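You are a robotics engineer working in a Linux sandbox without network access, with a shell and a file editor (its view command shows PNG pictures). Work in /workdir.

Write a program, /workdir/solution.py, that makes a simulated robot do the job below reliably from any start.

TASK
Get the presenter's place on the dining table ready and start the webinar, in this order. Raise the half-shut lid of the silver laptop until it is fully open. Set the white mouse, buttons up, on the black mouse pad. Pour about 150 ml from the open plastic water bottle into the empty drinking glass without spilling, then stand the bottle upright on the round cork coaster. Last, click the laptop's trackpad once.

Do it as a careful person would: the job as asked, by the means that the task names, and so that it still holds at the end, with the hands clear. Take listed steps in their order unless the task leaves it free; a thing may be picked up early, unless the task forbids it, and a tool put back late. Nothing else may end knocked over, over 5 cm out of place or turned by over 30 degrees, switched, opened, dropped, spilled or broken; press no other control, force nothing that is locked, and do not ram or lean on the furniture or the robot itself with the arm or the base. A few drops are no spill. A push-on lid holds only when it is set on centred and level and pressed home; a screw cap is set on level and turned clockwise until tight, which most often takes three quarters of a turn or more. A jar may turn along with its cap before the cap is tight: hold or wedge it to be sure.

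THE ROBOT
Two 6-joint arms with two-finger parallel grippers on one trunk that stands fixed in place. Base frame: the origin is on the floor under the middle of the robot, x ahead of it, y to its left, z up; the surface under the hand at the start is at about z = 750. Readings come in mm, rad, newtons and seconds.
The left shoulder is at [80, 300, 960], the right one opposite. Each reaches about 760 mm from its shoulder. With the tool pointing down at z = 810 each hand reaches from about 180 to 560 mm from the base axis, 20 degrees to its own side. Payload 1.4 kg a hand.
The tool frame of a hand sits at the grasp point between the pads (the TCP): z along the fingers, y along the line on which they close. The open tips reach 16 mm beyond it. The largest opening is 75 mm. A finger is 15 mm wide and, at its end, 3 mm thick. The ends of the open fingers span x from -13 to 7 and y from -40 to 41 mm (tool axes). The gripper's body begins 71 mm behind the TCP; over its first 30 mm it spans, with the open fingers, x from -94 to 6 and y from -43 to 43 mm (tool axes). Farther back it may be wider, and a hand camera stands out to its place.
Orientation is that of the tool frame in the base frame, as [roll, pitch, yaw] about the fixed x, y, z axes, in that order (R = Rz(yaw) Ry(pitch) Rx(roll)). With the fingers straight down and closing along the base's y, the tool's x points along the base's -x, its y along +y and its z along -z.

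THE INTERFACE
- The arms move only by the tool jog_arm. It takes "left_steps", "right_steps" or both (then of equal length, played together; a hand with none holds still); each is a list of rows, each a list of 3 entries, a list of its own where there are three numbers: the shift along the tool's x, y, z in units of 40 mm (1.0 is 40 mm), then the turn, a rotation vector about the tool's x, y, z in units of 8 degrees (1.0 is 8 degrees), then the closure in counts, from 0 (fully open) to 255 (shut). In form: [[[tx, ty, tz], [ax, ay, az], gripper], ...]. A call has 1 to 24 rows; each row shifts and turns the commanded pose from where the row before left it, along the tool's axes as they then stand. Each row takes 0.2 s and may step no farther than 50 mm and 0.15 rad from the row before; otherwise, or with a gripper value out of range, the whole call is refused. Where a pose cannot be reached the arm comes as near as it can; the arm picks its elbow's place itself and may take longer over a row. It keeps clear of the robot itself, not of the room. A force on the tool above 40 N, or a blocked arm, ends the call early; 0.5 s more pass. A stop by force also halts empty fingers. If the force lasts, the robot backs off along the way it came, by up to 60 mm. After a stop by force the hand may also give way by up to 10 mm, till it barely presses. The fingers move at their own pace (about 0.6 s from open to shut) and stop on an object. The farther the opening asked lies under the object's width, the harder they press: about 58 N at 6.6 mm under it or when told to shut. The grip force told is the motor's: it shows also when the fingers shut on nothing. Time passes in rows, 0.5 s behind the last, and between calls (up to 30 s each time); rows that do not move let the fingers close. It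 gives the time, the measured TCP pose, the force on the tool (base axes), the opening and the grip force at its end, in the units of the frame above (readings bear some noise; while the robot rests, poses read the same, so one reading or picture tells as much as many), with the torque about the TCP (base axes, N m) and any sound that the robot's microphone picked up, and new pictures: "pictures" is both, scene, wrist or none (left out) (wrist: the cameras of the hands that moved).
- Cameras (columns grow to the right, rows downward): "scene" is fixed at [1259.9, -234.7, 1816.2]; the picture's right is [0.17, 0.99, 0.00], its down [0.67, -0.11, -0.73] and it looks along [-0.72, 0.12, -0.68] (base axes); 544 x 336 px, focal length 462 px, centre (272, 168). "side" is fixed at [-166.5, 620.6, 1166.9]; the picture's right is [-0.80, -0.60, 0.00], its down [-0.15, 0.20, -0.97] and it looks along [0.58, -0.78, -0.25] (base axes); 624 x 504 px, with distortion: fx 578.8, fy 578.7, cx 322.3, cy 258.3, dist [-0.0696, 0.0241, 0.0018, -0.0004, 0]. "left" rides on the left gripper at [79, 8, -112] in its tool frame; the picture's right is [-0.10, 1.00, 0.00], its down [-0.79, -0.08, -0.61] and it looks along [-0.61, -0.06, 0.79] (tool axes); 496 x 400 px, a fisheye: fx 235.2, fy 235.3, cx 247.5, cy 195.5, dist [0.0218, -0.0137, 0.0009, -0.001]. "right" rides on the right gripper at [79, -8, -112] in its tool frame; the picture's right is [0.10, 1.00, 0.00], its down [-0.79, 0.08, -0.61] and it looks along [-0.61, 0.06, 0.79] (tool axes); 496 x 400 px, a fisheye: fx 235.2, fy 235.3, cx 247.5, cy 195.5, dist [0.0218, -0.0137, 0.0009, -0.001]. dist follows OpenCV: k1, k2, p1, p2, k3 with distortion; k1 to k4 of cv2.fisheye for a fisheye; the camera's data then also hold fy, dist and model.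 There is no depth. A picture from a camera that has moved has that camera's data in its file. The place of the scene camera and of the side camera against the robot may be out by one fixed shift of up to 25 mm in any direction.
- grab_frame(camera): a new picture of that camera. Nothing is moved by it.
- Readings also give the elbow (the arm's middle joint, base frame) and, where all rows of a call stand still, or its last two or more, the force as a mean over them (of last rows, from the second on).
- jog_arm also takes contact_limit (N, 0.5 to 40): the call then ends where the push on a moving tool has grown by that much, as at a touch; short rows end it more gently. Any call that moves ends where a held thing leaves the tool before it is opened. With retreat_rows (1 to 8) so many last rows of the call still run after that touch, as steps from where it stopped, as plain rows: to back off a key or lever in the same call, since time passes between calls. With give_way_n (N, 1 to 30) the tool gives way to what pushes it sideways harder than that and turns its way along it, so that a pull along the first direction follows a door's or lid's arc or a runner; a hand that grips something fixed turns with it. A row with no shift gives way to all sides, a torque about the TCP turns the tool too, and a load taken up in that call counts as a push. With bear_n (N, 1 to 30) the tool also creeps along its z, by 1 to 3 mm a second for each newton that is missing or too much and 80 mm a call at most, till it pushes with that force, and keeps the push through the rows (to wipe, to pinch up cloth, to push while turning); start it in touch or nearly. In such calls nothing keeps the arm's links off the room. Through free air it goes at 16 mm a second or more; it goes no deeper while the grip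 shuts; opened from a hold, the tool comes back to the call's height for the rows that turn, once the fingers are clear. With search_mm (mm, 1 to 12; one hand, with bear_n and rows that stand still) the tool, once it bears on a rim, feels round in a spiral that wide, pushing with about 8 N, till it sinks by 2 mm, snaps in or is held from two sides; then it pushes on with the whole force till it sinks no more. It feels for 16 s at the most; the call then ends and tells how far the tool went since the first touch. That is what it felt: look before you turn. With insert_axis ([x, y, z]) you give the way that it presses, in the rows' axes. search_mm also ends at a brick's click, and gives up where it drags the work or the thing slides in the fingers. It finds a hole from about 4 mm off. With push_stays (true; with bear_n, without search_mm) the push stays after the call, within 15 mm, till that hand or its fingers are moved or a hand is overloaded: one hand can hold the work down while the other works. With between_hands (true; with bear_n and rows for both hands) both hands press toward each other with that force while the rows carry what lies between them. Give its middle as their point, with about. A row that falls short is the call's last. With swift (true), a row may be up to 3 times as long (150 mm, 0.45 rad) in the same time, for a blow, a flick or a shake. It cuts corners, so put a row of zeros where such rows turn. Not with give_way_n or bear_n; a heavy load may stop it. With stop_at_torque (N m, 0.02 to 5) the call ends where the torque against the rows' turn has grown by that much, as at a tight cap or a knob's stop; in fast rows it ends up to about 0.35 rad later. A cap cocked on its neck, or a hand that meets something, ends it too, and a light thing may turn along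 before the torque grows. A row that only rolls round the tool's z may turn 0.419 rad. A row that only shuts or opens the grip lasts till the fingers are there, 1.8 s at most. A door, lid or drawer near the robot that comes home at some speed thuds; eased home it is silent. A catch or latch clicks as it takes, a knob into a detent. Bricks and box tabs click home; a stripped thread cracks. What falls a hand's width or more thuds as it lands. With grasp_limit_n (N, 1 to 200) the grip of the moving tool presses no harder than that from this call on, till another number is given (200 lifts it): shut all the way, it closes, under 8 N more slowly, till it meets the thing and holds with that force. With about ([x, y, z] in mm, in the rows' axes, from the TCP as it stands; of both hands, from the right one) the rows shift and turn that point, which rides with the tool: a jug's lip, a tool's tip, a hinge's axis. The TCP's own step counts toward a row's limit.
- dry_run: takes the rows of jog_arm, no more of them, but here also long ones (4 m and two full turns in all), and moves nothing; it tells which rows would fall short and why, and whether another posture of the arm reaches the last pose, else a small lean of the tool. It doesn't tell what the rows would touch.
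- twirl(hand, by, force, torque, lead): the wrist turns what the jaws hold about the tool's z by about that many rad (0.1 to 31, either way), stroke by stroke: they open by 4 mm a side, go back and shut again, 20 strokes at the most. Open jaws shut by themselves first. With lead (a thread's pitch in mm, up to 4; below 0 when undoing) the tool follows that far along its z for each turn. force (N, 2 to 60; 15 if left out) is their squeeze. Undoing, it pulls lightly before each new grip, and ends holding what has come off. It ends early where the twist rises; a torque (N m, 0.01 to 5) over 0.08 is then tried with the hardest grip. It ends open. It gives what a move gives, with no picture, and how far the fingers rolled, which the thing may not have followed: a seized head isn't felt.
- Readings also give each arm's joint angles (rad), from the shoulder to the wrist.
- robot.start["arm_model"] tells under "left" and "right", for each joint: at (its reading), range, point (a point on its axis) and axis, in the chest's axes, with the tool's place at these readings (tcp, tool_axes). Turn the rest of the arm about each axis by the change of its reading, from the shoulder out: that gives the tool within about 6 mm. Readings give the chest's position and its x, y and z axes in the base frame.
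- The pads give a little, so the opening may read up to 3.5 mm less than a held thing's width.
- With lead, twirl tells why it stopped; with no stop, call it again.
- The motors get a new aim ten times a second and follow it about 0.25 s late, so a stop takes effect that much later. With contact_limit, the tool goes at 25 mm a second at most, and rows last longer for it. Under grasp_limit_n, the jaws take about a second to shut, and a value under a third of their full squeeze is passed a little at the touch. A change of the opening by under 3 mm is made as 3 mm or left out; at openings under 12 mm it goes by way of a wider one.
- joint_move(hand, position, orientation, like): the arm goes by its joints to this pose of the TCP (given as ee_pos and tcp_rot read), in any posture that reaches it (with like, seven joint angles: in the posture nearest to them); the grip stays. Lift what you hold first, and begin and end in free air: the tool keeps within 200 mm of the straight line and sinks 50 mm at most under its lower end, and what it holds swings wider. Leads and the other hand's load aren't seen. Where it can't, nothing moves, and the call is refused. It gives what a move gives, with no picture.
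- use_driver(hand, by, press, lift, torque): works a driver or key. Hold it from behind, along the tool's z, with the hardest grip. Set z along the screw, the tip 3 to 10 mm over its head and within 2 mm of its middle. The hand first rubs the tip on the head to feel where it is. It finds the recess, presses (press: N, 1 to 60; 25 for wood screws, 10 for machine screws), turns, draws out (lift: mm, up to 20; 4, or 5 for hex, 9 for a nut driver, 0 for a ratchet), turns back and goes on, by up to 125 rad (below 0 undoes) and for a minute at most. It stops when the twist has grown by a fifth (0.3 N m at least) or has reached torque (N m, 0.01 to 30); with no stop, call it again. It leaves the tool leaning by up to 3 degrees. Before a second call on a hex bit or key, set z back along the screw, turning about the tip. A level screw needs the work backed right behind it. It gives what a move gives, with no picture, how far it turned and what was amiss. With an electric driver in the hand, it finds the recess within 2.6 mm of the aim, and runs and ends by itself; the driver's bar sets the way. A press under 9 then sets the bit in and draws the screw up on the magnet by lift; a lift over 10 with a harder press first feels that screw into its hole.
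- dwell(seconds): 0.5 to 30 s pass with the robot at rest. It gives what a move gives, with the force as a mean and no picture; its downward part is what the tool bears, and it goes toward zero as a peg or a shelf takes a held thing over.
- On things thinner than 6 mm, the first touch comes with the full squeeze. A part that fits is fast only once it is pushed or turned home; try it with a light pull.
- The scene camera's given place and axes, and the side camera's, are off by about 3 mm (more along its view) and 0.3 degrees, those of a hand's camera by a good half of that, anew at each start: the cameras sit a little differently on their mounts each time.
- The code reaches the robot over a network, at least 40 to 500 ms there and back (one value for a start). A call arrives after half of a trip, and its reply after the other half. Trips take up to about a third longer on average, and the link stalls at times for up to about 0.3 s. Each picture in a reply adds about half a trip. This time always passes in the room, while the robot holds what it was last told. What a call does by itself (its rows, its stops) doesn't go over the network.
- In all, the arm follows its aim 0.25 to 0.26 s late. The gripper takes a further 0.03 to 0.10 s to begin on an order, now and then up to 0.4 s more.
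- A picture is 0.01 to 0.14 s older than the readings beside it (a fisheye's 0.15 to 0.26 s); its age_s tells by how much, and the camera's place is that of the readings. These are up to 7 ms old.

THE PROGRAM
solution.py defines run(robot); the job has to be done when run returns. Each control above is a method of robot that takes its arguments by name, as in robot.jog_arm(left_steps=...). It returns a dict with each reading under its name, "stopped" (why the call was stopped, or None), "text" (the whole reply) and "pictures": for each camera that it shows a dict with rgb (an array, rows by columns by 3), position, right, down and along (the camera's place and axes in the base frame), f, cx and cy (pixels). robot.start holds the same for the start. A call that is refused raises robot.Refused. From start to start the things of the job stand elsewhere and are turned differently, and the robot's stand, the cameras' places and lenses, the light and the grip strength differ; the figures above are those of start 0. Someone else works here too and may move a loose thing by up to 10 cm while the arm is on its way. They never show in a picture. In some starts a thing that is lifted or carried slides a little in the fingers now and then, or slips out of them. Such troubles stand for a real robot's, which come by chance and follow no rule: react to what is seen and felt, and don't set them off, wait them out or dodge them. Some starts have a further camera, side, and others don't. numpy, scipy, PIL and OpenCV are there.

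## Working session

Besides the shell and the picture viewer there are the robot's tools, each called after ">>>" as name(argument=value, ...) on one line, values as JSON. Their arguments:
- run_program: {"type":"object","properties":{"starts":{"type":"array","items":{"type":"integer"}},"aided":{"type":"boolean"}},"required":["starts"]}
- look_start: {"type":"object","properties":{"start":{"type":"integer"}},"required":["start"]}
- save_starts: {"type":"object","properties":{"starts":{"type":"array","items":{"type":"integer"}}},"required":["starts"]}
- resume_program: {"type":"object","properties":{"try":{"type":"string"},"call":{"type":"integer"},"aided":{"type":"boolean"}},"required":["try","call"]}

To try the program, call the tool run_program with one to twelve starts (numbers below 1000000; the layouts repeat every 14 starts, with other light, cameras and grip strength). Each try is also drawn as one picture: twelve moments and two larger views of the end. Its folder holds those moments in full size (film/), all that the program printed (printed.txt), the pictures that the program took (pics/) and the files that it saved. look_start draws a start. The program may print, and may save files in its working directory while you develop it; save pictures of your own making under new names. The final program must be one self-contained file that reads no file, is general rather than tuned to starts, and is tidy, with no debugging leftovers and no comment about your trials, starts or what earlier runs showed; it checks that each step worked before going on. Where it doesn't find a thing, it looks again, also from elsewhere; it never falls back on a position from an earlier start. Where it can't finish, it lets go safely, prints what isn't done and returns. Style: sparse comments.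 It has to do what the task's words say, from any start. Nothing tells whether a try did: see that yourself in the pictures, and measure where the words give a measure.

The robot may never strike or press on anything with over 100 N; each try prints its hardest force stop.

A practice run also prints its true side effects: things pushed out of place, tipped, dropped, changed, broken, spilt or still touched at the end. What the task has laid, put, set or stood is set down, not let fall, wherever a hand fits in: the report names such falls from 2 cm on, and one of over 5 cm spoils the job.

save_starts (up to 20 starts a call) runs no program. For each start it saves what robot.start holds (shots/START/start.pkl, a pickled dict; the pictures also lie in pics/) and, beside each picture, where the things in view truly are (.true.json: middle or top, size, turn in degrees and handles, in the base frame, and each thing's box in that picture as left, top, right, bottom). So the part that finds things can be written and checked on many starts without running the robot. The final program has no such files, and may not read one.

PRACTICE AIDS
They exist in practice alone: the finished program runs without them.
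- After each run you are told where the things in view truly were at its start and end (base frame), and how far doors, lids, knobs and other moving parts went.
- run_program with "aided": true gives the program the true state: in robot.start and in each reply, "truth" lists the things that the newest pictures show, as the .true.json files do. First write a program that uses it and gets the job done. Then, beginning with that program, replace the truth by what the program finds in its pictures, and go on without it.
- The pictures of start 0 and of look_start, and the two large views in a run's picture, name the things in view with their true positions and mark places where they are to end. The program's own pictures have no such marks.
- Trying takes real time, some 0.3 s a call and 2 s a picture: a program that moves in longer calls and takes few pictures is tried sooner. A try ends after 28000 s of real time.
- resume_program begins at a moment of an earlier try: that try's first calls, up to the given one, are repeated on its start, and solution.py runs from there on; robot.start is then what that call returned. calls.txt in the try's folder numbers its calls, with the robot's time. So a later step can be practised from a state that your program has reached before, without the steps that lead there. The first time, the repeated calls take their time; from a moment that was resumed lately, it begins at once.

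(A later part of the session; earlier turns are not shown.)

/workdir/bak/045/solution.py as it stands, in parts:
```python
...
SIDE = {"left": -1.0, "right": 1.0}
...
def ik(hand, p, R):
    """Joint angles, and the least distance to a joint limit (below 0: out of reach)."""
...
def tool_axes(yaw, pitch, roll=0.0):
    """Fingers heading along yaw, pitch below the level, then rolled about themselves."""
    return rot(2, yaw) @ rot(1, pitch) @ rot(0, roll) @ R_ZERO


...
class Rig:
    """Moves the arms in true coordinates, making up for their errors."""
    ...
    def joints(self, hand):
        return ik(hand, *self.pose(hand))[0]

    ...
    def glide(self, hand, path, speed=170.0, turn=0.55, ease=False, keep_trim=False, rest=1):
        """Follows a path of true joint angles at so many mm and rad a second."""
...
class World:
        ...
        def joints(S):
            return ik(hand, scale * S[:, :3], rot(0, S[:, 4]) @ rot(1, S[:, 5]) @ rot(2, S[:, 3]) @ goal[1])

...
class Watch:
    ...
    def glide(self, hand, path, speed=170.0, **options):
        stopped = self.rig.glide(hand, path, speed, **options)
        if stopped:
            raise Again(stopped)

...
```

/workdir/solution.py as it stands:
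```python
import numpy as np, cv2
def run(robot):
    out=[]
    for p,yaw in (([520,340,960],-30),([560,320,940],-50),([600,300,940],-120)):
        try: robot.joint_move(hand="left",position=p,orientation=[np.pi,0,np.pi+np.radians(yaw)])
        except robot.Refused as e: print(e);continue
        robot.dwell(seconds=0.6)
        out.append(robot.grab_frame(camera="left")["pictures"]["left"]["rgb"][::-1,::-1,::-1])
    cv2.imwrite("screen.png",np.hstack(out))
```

```bash
cd /workdir; export OMP_NUM_THREADS=1; sed -n 1,60p src/rig.py; sed -n 105,129p src/rig.py; grep -n "def tool_axes" -A8 src/*.py; grep -n "^REST\|^PARK\|^HOME\|^CAMERA_A" src/*.py; python3 - <<'E'
exec(open('bak/045/solution.py').read())
for p in ([480,380,960],[520,340,930],[560,330,920],[600,330,920]):
  for yaw,pitch in ((-10,60),(-30,70),(-30,85),(-50,80),(0,75)):
    q,m=ik('left',np.array(p,float),tool_axes(np.radians(yaw),np.radians(pitch),0));print(p,yaw,pitch,np.round(m,2),np.round(q,2))
E
```

```text
STILL = [0.0, 0.0, 0.0]
SERVO_STIFFNESS = np.array([80.0, 80, 80, 10, 10, 10])


class Trouble(Exception):
    """A step that could not be done."""


    """Something moved or slipped, so the step has to be planned anew."""


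class Rig:
    """Moves the arms in true coordinates, making up for their errors."""

    def __init__(self, robot):
        self.robot, self.read = robot, robot.start
        self.cal = Calibration({hand: self.motors(hand) for hand in SIDE})
        self.aim = {hand: self.told(hand) for hand in SIDE}
        self.grip = dict.fromkeys(SIDE, 0)
        self.load = dict.fromkeys(SIDE, 0.0)
        self.adrift = set(SIDE)
        self.slack = {name: np.zeros(6) for name in self.read["pictures"]}

    def told(self, hand):
        return np.array(self.read[hand + "_ee_pos"]), Rotation.from_euler("xyz", self.read[hand + "_tcp_rot"]).as_matrix()

    def motors(self, hand):
        return from_reading(hand, self.read[hand + "_joint angles"])

    def pose(self, hand):
        p, R = self.cal.arm[hand].pose(self.motors(hand), self.load[hand], self.slack[hand])
        return p + self.told(hand)[0] - fk(hand, self.motors(hand))[0], R

    def joints(self, hand):
        return ik(hand, *self.pose(hand))[0]

    def gap(self, hand):
        return self.read[hand + "_finger_gap"]

    def wrap(self, name, pic):
        if name in SIDE:
            return View(pic, name, self.motors(name), self.load[name], self.gap(name))
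        return View(pic)

    def snap(self, name):
        view = self.wrap(name, self.robot.grab_frame(camera=name)["pictures"][name])
        view.slack = self.slack[name]
        self.cal.place(view)
        return view

    def look(self, name):
        """A new picture; that of a hand also tells where the hand truly is."""
        view = self.snap(name)
        if view.hand:
            view.slack = np.zeros(6)
            self.cal.register(view)
            self.slack[name] = view.slack
        return view

    def weigh(self, hand):
        """The load in kg, by how far the soft joints hang below their aim."""
        by_kg = droop(hand, self.motors(hand))
        return by_kg @ self.lag(hand) / (by_kg @ by_kg)

    def glide(self, hand, path, speed=170.0, turn=0.55, ease=False, keep_trim=False, rest=1):
        """Follows a path of true joint angles at so many mm and rad a second."""
        path = densify(path)
        P, R = fk(hand, path)
        took = np.maximum(np.linalg.norm(np.diff(P, axis=0), axis=1) / speed, np.abs(np.diff(path, axis=0)).max(1) / (1.3 * turn))
        took = np.maximum(took, np.linalg.norm(logm(np.swapaxes(R[:-1], 1, 2) @ R[1:]), axis=1) / turn)
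        clock = np.r_[0, np.cumsum(took + 1e-9)]
        trim = self.trim(hand, path[0])
        rows = max(int(np.ceil(clock[-1] / 0.2 * (1.5 if ease else 1))), 2 if ease else 1, int(np.abs(trim).max() / 0.02) + 1)
        calls = int(np.ceil(rows / (24 - rest)))
        for k in range(calls):
            s = np.linspace(0, 1, int(np.ceil(rows / calls)) + 1)[1:]
            s = (k + (s * s * (3 - 2 * s) if ease else s)) / calls
            Q = np.stack([np.interp(s * clock[-1], clock, c) for c in path.T], -1)
            Q = [self.command(hand, q) + trim * (1 if keep_trim else 1 - t) for q, t in zip(Q, s)]
            stopped = self.jog(hand, list(zip(*fk(hand, np.clip(Q, Q_LO, Q_HI)))), rest if k == calls - 1 else 0)
            if stopped:
                break
        return stopped

src/kin.py:88:def tool_axes(yaw, pitch, roll=0.0):
src/kin.py-89-    """Fingers heading along yaw, pitch below the level, then rolled about themselves."""
src/kin.py-90-    return rot(2, yaw) @ rot(1, pitch) @ rot(0, roll) @ R_ZERO
src/kin.py-91-
src/kin.py-92-
src/kin.py-93-def joint_axes(hand, q):
src/kin.py-94-    shoulder, elbow, pitch, wrist, _, R = chain(hand, q)
src/kin.py-95-    level = rot(2, q[0])[:, 1]
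src/kin.py-96-    return (np.array([UP, level, level, level, np.cross(unit(wrist - pitch), level), R[:, 2]]),
src/shapes.py:11:CAMERA_AT = np.array([79.0, 0.0, -112.0])
src/watch.py:1:PARKED = [-0.1, -0.5, 1.92, 1.25, 0, 0]
[480, 380, 960] -10 60 0.77 [ 0.23  0.31  1.59  0.76 -0.2   0.35]
[480, 380, 960] -30 70 0.43 [ 0.21  0.49  1.28  1.11 -0.23  0.71]
[480, 380, 960] -30 85 0.08 [ 0.15  0.74  0.88  1.45 -0.05  0.67]
[480, 380, 960] -50 80 0.16 [ 0.16  0.64  1.03  1.37 -0.15  1.03]
[480, 380, 960] 0 75 0.39 [ 0.19  0.54  1.2   1.14 -0.05  0.18]
[520, 340, 930] -10 60 0.86 [ 0.11  0.44  1.52  0.67 -0.14  0.25]
[520, 340, 930] -30 70 0.49 [ 0.11  0.63  1.18  1.04 -0.2   0.6 ]
[520, 340, 930] -30 85 0.03 [ 0.05  0.96  0.61  1.5  -0.05  0.57]
[520, 340, 930] -50 80 0.17 [ 0.06  0.82  0.86  1.36 -0.14  0.93]
[520, 340, 930] 0 75 0.42 [ 0.09  0.7   1.06  1.12 -0.02  0.08]
[560, 330, 920] -10 60 0.82 [ 0.08  0.61  1.31  0.72 -0.13  0.22]
[560, 330, 920] -30 70 0.36 [ 0.08  0.84  0.88  1.14 -0.19  0.57]
[560, 330, 920] -30 85 -0.46 [ 0.03  1.18  0.24  1.64 -0.05  0.55]
[560, 330, 920] -50 80 -0.19 [ 0.04  1.17  0.24  1.63 -0.14  0.9 ]
[560, 330, 920] 0 75 0.14 [ 0.06  0.94  0.67  1.26 -0.02  0.06]
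[600, 330, 920] -10 60 0.53 [ 0.08  0.8   0.99  0.84 -0.12  0.22]
[600, 330, 920] -30 70 -0.24 [ 0.07  1.18  0.24  1.43 -0.19  0.57]
[600, 330, 920] -30 85 -1.08 [ 0.03  1.21  0.24  1.62 -0.05  0.55]
[600, 330, 920] -50 80 -0.8 [ 0.03  1.2   0.24  1.6  -0.14  0.9 ]
[600, 330, 920] 0 75 -0.48 [ 0.06  1.19  0.24  1.45 -0.01  0.05]
```

```bash
cd /workdir; cp bak/045/solution.py solution.py; cat >> solution.py <<'E'


def run(robot):
    robot.start.setdefault("pictures", {})
    rig, out = Rig(robot), []
    rig.slack = {name: np.zeros(6) for name in SIDE}
    for yaw, pitch in ((-30, 70), (-50, 80)):
        q = ik("left", np.array([520.0, 340, 930]), tool_axes(np.radians(yaw), np.radians(pitch)))[0]
        print(rig.glide("left", [rig.joints("left"), q], rest=3))
        out.append(robot.grab_frame(camera="left")["pictures"]["left"]["rgb"][::-1, ::-1, ::-1])
    cv2.imwrite("screen.png", np.hstack(out))
E
python3 -m py_compile solution.py
```

```text
(no output)
```

>>> resume_program(try="048_start201", call=383)

```text
start 201: the program ran to its end; ended at 414 s after 5 calls; force stops 0; side effects: none; picture: runs/050_start201/film.png
truly, at the start (base frame, mm): laptop lid middle [646.0, 111.0, 847.0], turned to 44.8 degrees (shut 0.0, open 105.0); computer mouse middle [334.0, -76.0, 764.0], turned 81.0 degrees; mouse pad middle [374.0, 202.0, 762.0], turned 0.0 degrees; water bottle middle [526.0, -135.0, 856.0], turned -86.0 degrees; drinking glass middle [353.0, -187.0, 805.0], turned -109.0 degrees; cork coaster middle [422.0, -397.0, 753.0], turned 100.0 degrees; trackpad middle [701.0, 209.0, 765.0], slid to -0.0 (shut 0.0, open 1.0); right arrow key middle [556.0, 215.0, 764.0], slid to -0.0 (shut 0.0, open 2.0); down arrow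 key middle [573.0, 205.0, 764.0], slid to -0.0 (shut 0.0, open 2.0); up arrow key middle [589.0, 196.0, 764.0], slid to -0.0 (shut 0.0, open 2.0); lid middle [600.0, -400.0, 756.0], turned 0.0 degrees; left mouse button middle [306.0, -87.0, 767.0], slid to -0.0 (shut 0.0, open 1.0); mouse wheel middle [309.0, -72.0, 768.0], turned to 0.0 degrees (shut 0.0, open 360.0); right mouse button middle [311.0, -56.0, 767.0], slid to -0.0 (shut 0.0, open 1.0); laptop middle [667.0, 149.0, 758.0], turned 151.0 degrees; slide clicker middle [600.0, -550.0, 759.0], turned 0.0 degrees
truly, at the end (base frame, mm): laptop lid middle [589.0, 10.0, 869.0], turned to 107.3 degrees (shut 0.0, open 105.0); computer mouse middle [366.0, 182.0, 768.0], turned 90.0 degrees; mouse pad middle [374.0, 202.0, 762.0], turned 0.0 degrees; water bottle middle [425.0, -400.0, 862.0], turned -112.0 degrees; drinking glass middle [353.0, -187.0, 805.0], turned -109.0 degrees; cork coaster middle [422.0, -397.0, 753.0], turned 100.0 degrees; trackpad middle [701.0, 207.0, 766.0], slid to -0.0 (shut 0.0, open 1.0); right arrow key middle [556.0, 213.0, 765.0], slid to -0.0 (shut 0.0, open 2.0); down arrow key middle [572.0, 204.0, 765.0], slid to -0.0 (shut 0.0, open 2.0); right shift key middle [557.0, 191.0, 765.0], slid to -0.0 (shut 0.0, open 2.0); up arrow key middle [589.0, 194.0, 765.0], slid to -0.0 (shut 0.0, open 2.0); enter key middle [543.0, 176.0, 765.0], slid to -0.0 (shut 0.0, open 2.0); slash key middle [584.0, 175.0, 765.0], slid to -0.0 (shut 0.0, open 2.0); left arrow key middle [606.0, 185.0, 765.0], slid to -0.0 (shut 0.0, open 2.0); backslash key middle [527.0, 163.0, 765.0], slid to -0.0 (shut 0.0, open 2.0); quote key middle [566.0, 163.0, 765.0], slid to -0.0 (shut 0.0, open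 2.0)
truly, parts that move: laptop lid turns from 0 (shut) to 105 (open) degrees: 44.8 at the start, 44.8 to 107.3 on the way, 107.3 at the end; trackpad slides from 0 (shut) to 1 (open) mm: -0 at the start, -0 to -0 on the way, -0 at the end; right arrow key slides from 0 (shut) to 2 (open) mm: -0 at the start, -0 to -0 on the way, -0 at the end; down arrow key slides from 0 (shut) to 2 (open) mm: -0 at the start, -0 to -0 on the way, -0 at the end; up arrow key slides from 0 (shut) to 2 (open) mm: -0 at the start, -0 to -0 on the way, -0 at the end; left mouse button slides from 0 (shut) to 1 (open) mm: -0 at the start, -0 to -0 on the way, -0 at the end; mouse wheel turns from 0 (shut) to 360 (open) degrees: 0 at the start, 0 to 0 on the way, 0 at the end; right mouse button slides from 0 (shut) to 1 (open) mm: -0 at the start, -0 to -0 on the way, -0 at the end
None
None
```

View /workdir/runs/050_start201/screen.png

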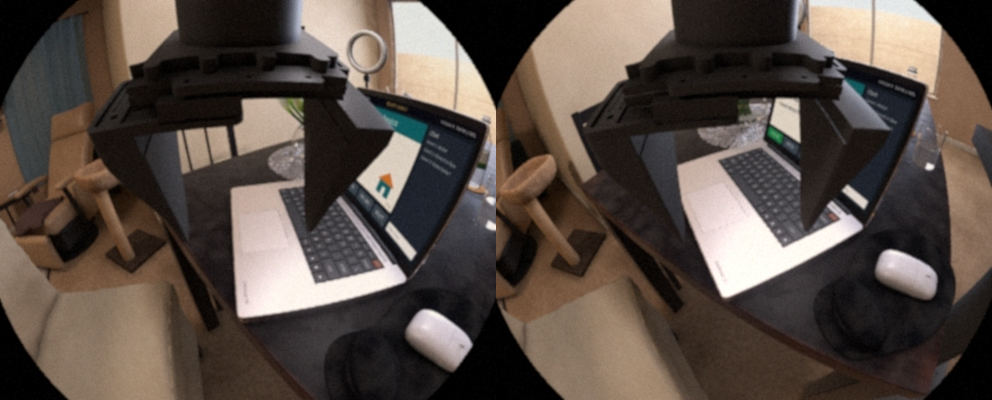

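```bash
cd /workdir; sed -i 's/for yaw, pitch in ((-30, 70), (-50, 80)):/rig.grip["left"] = 255\n    for yaw, pitch in ((-20, 60), (-35, 55)):/' solution.py; tail -12 solution.py; python3 -m py_compile solution.py
```

```text
def run(robot):
    robot.start.setdefault("pictures", {})
    rig, out = Rig(robot), []
    rig.slack = {name: np.zeros(6) for name in SIDE}
    rig.grip["left"] = 255
    for yaw, pitch in ((-20, 60), (-35, 55)):
        q = ik("left", np.array([520.0, 340, 930]), tool_axes(np.radians(yaw), np.radians(pitch)))[0]
        print(rig.glide("left", [rig.joints("left"), q], rest=3))
        out.append(robot.grab_frame(camera="left")["pictures"]["left"]["rgb"][::-1, ::-1, ::-1])
    cv2.imwrite("screen.png", np.hstack(out))
```

>>> resume_program(try="048_start201", call=383)

```text
start 201: the program ran to its end; ended at 414 s after 5 calls; force stops 0; side effects: none; picture: runs/051_start201/film.png
truly, at the start (base frame, mm): laptop lid middle [646.0, 111.0, 847.0], turned to 44.8 degrees (shut 0.0, open 105.0); computer mouse middle [334.0, -76.0, 764.0], turned 81.0 degrees; mouse pad middle [374.0, 202.0, 762.0], turned 0.0 degrees; water bottle middle [526.0, -135.0, 856.0], turned -86.0 degrees; drinking glass middle [353.0, -187.0, 805.0], turned -109.0 degrees; cork coaster middle [422.0, -397.0, 753.0], turned 100.0 degrees; trackpad middle [701.0, 209.0, 765.0], slid to -0.0 (shut 0.0, open 1.0); right arrow key middle [556.0, 215.0, 764.0], slid to -0.0 (shut 0.0, open 2.0); down arrow key middle [573.0, 205.0, 764.0], slid to -0.0 (shut 0.0, open 2.0); up arrow key middle [589.0, 196.0, 764.0], slid to -0.0 (shut 0.0, open 2.0); lid middle [600.0, -400.0, 756.0], turned 0.0 degrees; left mouse button middle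 [306.0, -87.0, 767.0], slid to -0.0 (shut 0.0, open 1.0); mouse wheel middle [309.0, -72.0, 768.0], turned to 0.0 degrees (shut 0.0, open 360.0); right mouse button middle [311.0, -56.0, 767.0], slid to -0.0 (shut 0.0, open 1.0); laptop middle [667.0, 149.0, 758.0], turned 151.0 degrees; slide clicker middle [600.0, -550.0, 759.0], turned 0.0 degrees
truly, at the end (base frame, mm): laptop lid middle [589.0, 10.0, 869.0], turned to 107.3 degrees (shut 0.0, open 105.0); computer mouse middle [366.0, 182.0, 768.0], turned 90.0 degrees; mouse pad middle [374.0, 202.0, 762.0], turned 0.0 degrees; water bottle middle [425.0, -400.0, 862.0], turned -112.0 degrees; drinking glass middle [353.0, -187.0, 805.0], turned -109.0 degrees; cork coaster middle [422.0, -397.0, 753.0], turned 100.0 degrees; trackpad middle [701.0, 207.0, 766.0], slid to -0.0 (shut 0.0, open 1.0); right arrow key middle [556.0, 213.0, 765.0], slid to -0.0 (shut 0.0, open 2.0); down arrow key middle [572.0, 204.0, 765.0], slid to -0.0 (shut 0.0, open 2.0); right shift key middle [557.0, 191.0, 765.0], slid to -0.0 (shut 0.0, open 2.0); up arrow key middle [589.0, 194.0, 765.0], slid to -0.0 (shut 0.0, open 2.0); enter key middle [543.0, 176.0, 765.0], slid to -0.0 (shut 0.0, open 2.0); slash key middle [584.0, 175.0, 765.0], slid to -0.0 (shut 0.0, open 2.0); left arrow key middle [606.0, 185.0, 765.0], slid to -0.0 (shut 0.0, open 2.0); backslash key middle [527.0, 163.0, 765.0], slid to -0.0 (shut 0.0, open 2.0); quote key middle [566.0, 163.0, 765.0], slid to -0.0 (shut 0.0, open 2.0)
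truly, parts that move: laptop lid turns from 0 (shut) to 105 (open) degrees: 44.8 at the start, 44.8 to 107.3 on the way, 107.3 at the end; trackpad slides from 0 (shut) to 1 (open) mm: -0 at the start, -0 to -0 on the way, -0 at the end; right arrow key slides from 0 (shut) to 2 (open) mm: -0 at the start, -0 to -0 on the way, -0 at the end; down arrow key slides from 0 (shut) to 2 (open) mm: -0 at the start, -0 to -0 on the way, -0 at the end; up arrow key slides from 0 (shut) to 2 (open) mm: -0 at the start, -0 to -0 on the way, -0 at the end; left mouse button slides from 0 (shut) to 1 (open) mm: -0 at the start, -0 to -0 on the way, -0 at the end; mouse wheel turns from 0 (shut) to 360 (open) degrees: 0 at the start, 0 to 0 on the way, 0 at the end; right mouse button slides from 0 (shut) to 1 (open) mm: -0 at the start, -0 to -0 on the way, -0 at the end
None
None
```

>>> resume_program(try="048_start196", call=368)

```text
start 196: the program ran to its end; ended at 463 s after 5 calls; force stops 0; side effects: none; picture: runs/052_start196/film.png
truly, at the start (base frame, mm): laptop lid middle [596.0, 61.0, 847.0], turned to 44.8 degrees (shut 0.0, open 105.0); computer mouse middle [275.0, -55.0, 764.0], turned -47.0 degrees; mouse pad middle [324.0, 152.0, 762.0], turned 0.0 degrees; water bottle middle [566.0, -298.0, 856.0], turned -83.0 degrees; drinking glass middle [282.0, -175.0, 805.0], turned 102.0 degrees; cork coaster middle [371.0, -409.0, 753.0], turned -109.0 degrees; trackpad middle [651.0, 159.0, 765.0], slid to -0.0 (shut 0.0, open 1.0); right arrow key middle [506.0, 165.0, 764.0], slid to -0.0 (shut 0.0, open 2.0); down arrow key middle [523.0, 155.0, 764.0], slid to -0.0 (shut 0.0, open 2.0); right shift key middle [507.0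, 142.0, 764.0], slid to -0.0 (shut 0.0, open 2.0); enter key middle [493.0, 128.0, 764.0], slid to -0.0 (shut 0.0, open 2.0); backslash key middle [478.0, 115.0, 764.0], slid to -0.0 (shut 0.0, open 2.0); up arrow key middle [539.0, 146.0, 764.0], slid to -0.0 (shut 0.0, open 2.0); lid middle [550.0, -450.0, 756.0], turned 0.0 degrees; right bracket key middle [495.0, 105.0, 764.0], slid to -0.0 (shut 0.0, open 2.0); delete key middle [473.0, 95.0, 764.0], slid to -0.0 (shut 0.0, open 2.0)
truly, at the end (base frame, mm): laptop lid middle [538.0, -41.0, 869.0], turned to 107.8 degrees (shut 0.0, open 105.0); computer mouse middle [319.0, 132.0, 768.0], turned -75.0 degrees; mouse pad middle [324.0, 152.0, 762.0], turned 0.0 degrees; water bottle middle [371.0, -412.0, 862.0], turned -54.0 degrees; drinking glass middle [282.0, -175.0, 805.0], turned 102.0 degrees; cork coaster middle [371.0, -409.0, 753.0], turned -109.0 degrees; trackpad middle [651.0, 157.0, 766.0], slid to -0.0 (shut 0.0, open 1.0); right arrow key middle [506.0, 163.0, 765.0], slid to -0.0 (shut 0.0, open 2.0); down arrow key middle [523.0, 154.0, 765.0], slid to -0.0 (shut 0.0, open 2.0); up arrow key middle [539.0, 144.0, 765.0], slid to -0.0 (shut 0.0, open 2.0); right shift key middle [507.0, 141.0, 765.0], slid to -0.0 (shut 0.0, open 2.0); left arrow key middle [556.0, 135.0, 765.0], slid to -0.0 (shut 0.0, open 2.0); slash key middle [534.0, 125.0, 765.0], slid to -0.0 (shut 0.0, open 2.0); enter key middle [493.0, 126.0, 765.0], slid to -0.0 (shut 0.0, open 2.0); menu key middle [573.0, 125.0, 765.0], slid to -0.0 (shut 0.0, open 2.0); period key middle [551.0, 116.0, 765.0], slid to -0.0 (shut 0.0, open 2.0)
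truly, parts that move: laptop lid turns from 0 (shut) to 105 (open) degrees: 44.8 at the start, 44.8 to 107.8 on the way, 107.8 at the end; trackpad slides from 0 (shut) to 1 (open) mm: -0 at the start, -0 to 1 on the way, -0 at the end; right arrow key slides from 0 (shut) to 2 (open) mm: -0 at the start, -0 to -0 on the way, -0 at the end; down arrow key slides from 0 (shut) to 2 (open) mm: -0 at the start, -0 to -0 on the way, -0 at the end; right shift key slides from 0 (shut) to 2 (open) mm: -0 at the start, -0 to -0 on the way, -0 at the end; enter key slides from 0 (shut) to 2 (open) mm: -0 at the start, -0 to -0 on the way, -0 at the end; backslash key slides from 0 (shut) to 2 (open) mm: -0 at the start, -0 to -0 on the way, -0 at the end; up arrow key slides from 0 (shut) to 2 (open) mm: -0 at the start, -0 to -0 on the way, -0 at the end
None
None
```

```bash
cd /workdir; cp solution.py exp/viewer_full.py; cp bak/045/solution.py solution.py; python3 - <<'E'
import cv2,numpy as np
a=[cv2.imread(f'runs/{r}/screen.png') for r in ('051_start201','052_start196')]
cv2.imwrite('view/c.png',np.vstack([cv2.resize(np.hstack([x[60:300,256:496],x[60:300,752:992]]),None,fx=2.2,fy=2.2,interpolation=cv2.INTER_CUBIC) for x in a]))
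E
```

```text
(no output)
```

View /workdir/view/c.png

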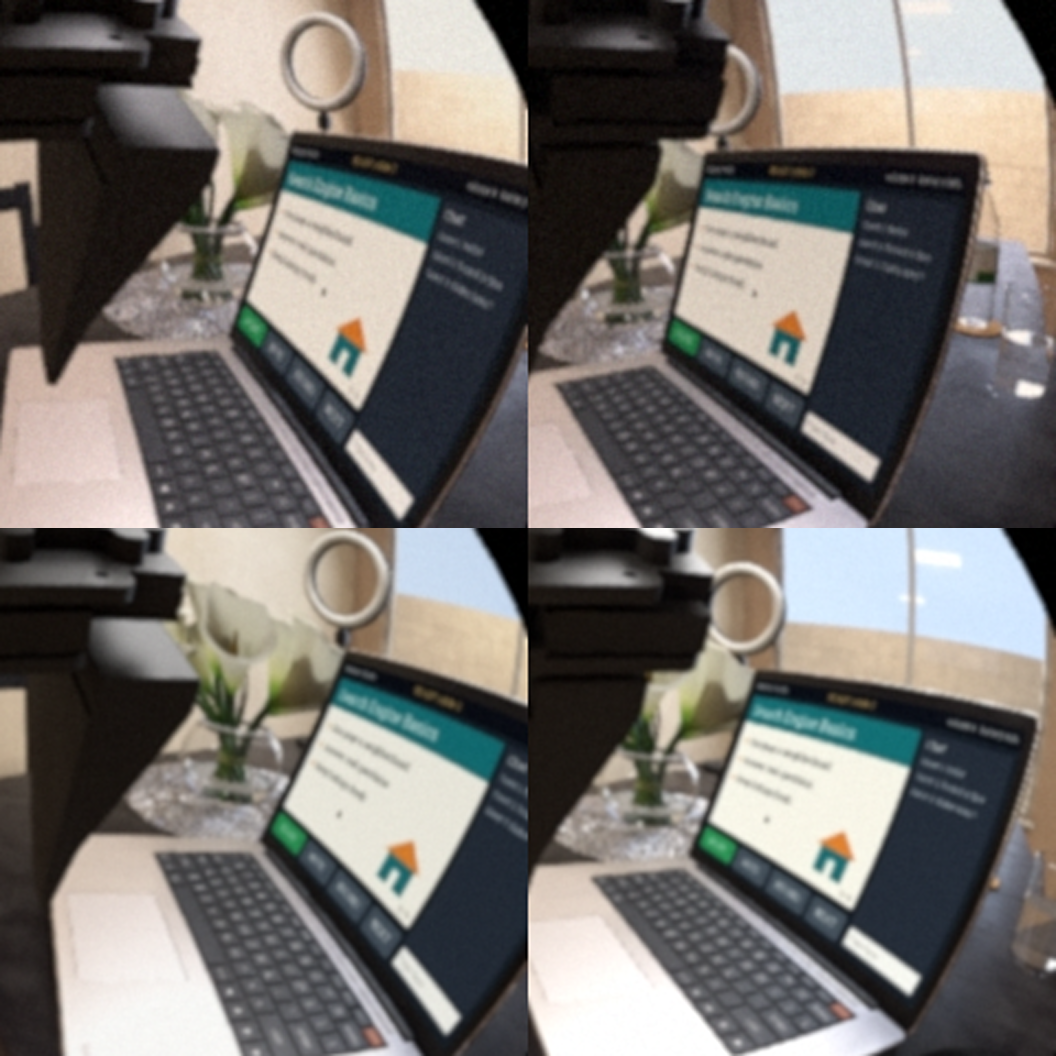

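```bash
cd /workdir; cp exp/viewer_full.py solution.py
```

```text
(no output)
```

>>> resume_program(try="048_start203", call=390)

```text
start 203: the program ran to its end; ended at 574 s after 5 calls; force stops 0; side effects: none; picture: runs/053_start203/film.png
truly, at the start (base frame, mm): laptop lid middle [646.0, 161.0, 847.0], turned to 44.8 degrees (shut 0.0, open 105.0); computer mouse middle [383.0, 31.0, 764.0], turned 98.0 degrees; mouse pad middle [374.0, 252.0, 762.0], turned 0.0 degrees; water bottle middle [586.0, -198.0, 856.0], turned -85.0 degrees; drinking glass middle [465.0, -70.0, 805.0], turned 8.0 degrees; cork coaster middle [379.0, -219.0, 753.0], turned 177.0 degrees; trackpad middle [701.0, 259.0, 765.0], slid to -0.0 (shut 0.0, open 1.0); backslash key middle [528.0, 215.0, 764.0], slid to -0.0 (shut 0.0, open 2.0); enter key middle [543.0, 228.0, 764.0], slid to -0.0 (shut 0.0, open 2.0); right arrow key middle [556.0, 265.0, 764.0], slid to -0.0 (shut 0.0, open 2.0); right shift key middle [557.0, 242.0, 764.0], slid to -0.0 (shut 0.0, open 2.0); down arrow key middle [573.0, 255.0, 764.0], slid to -0.0 (shut 0.0, open 2.0); quote key middle [566.0, 215.0, 764.0], slid to -0.0 (shut 0.0, open 2.0); up arrow key middle [589.0, 246.0, 764.0], slid to -0.0 (shut 0.0, open 2.0); slash key middle [584.0, 227.0, 764.0], slid to -0.0 (shut 0.0, open 2.0); semicolon key middle [583.0, 205.0, 764.0], slid to -0.0 (shut 0.0, open 2.0)
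truly, at the end (base frame, mm): laptop lid middle [588.0, 59.0, 869.0], turned to 107.9 degrees (shut 0.0, open 105.0); computer mouse middle [371.0, 232.0, 768.0], turned 89.0 degrees; mouse pad middle [374.0, 252.0, 762.0], turned 0.0 degrees; water bottle middle [385.0, -223.0, 862.0], turned -43.0 degrees; drinking glass middle [440.0, -11.0, 805.0], turned 7.0 degrees; cork coaster middle [379.0, -219.0, 753.0], turned 177.0 degrees; trackpad middle [701.0, 257.0, 766.0], slid to -0.0 (shut 0.0, open 1.0); right arrow key middle [556.0, 264.0, 765.0], slid to -0.0 (shut 0.0, open 2.0); down arrow key middle [573.0, 254.0, 765.0], slid to -0.0 (shut 0.0, open 2.0); right shift key middle [557.0, 241.0, 765.0], slid to -0.0 (shut 0.0, open 2.0); enter key middle [543.0, 227.0, 765.0], slid to -0.0 (shut 0.0, open 2.0); up arrow key middle [589.0, 245.0, 765.0], slid to -0.0 (shut 0.0, open 2.0); backslash key middle [527.0, 213.0, 765.0], slid to -0.0 (shut 0.0, open 2.0); slash key middle [584.0, 225.0, 765.0], slid to -0.0 (shut 0.0, open 2.0); quote key middle [566.0, 214.0, 765.0], slid to -0.0 (shut 0.0, open 2.0); left arrow key middle [606.0, 235.0, 765.0], slid to -0.0 (shut 0.0, open 2.0)
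truly, parts that move: laptop lid turns from 0 (shut) to 105 (open) degrees: 44.8 at the start, 44.8 to 107.9 on the way, 107.9 at the end; trackpad slides from 0 (shut) to 1 (open) mm: -0 at the start, -0 to 1 on the way, -0 at the end; backslash key slides from 0 (shut) to 2 (open) mm: -0 at the start, -0 to -0 on the way, -0 at the end; enter key slides from 0 (shut) to 2 (open) mm: -0 at the start, -0 to -0 on the way, -0 at the end; right arrow key slides from 0 (shut) to 2 (open) mm: -0 at the start, -0 to -0 on the way, -0 at the end; right shift key slides from 0 (shut) to 2 (open) mm: -0 at the start, -0 to -0 on the way, -0 at the end; down arrow key slides from 0 (shut) to 2 (open) mm: -0 at the start, -0 to -0 on the way, -0 at the end; quote key slides from 0 (shut) to 2 (open) mm: -0 at the start, -0 to -0 on the way, -0 at the end
None
None
```

```bash
cd /workdir; cp bak/045/solution.py solution.py; cmp solution.py runs/048_start205/solution.py && echo "final restored"; python3 -m py_compile solution.py; grep -nE "open\(|pickle|imwrite|imread|truth|np\.load" solution.py; tail -14 solution.py; python3 - <<'E'
import cv2,numpy as np,glob
x=cv2.imread(sorted(glob.glob('runs/05*_start203/screen.png'))[-1])
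cv2.imwrite('view/c.png',cv2.resize(np.hstack([x[60:300,256:496],x[60:300,752:992]]),None,fx=2.2,fy=2.2,interpolation=cv2.INTER_CUBIC))
E
```

```text
final restored
        rig.jog(hand, up[2:] if stopped else up)


def run(robot):
    job = Job(robot)
    for part in (job.work, job.finish):
        try:
            part()
        except Exception as reason:
            print("Stopped:", reason)
    if job.clicks > 1:
        print(f"The trackpad clicked {job.clicks} times.")
    left = [words for words, _ in job.to_do()]
    print("Not done: " + "; ".join(left) if left else f"All done, with about {millilitres(job.level):.0f} ml in the glass.")
```

View /workdir/view/c.png

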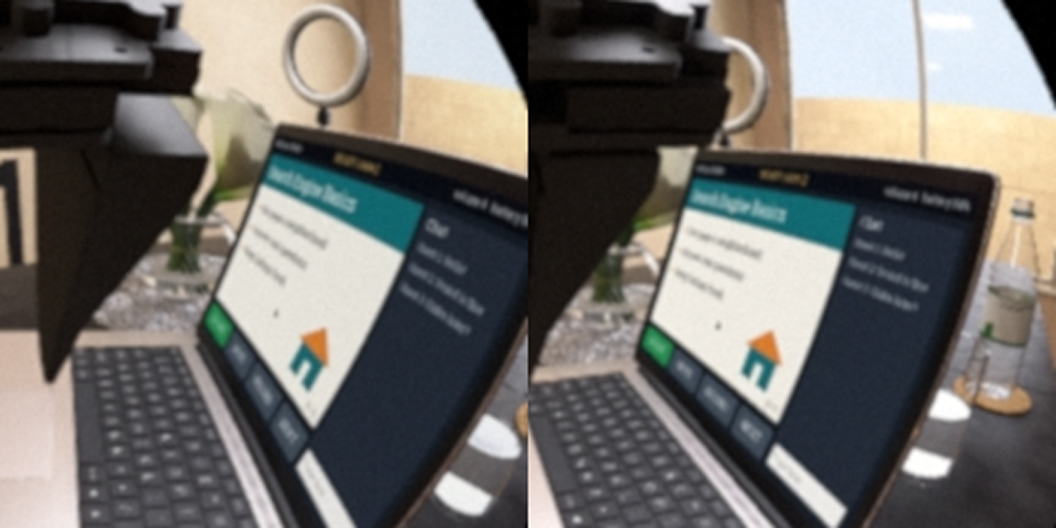

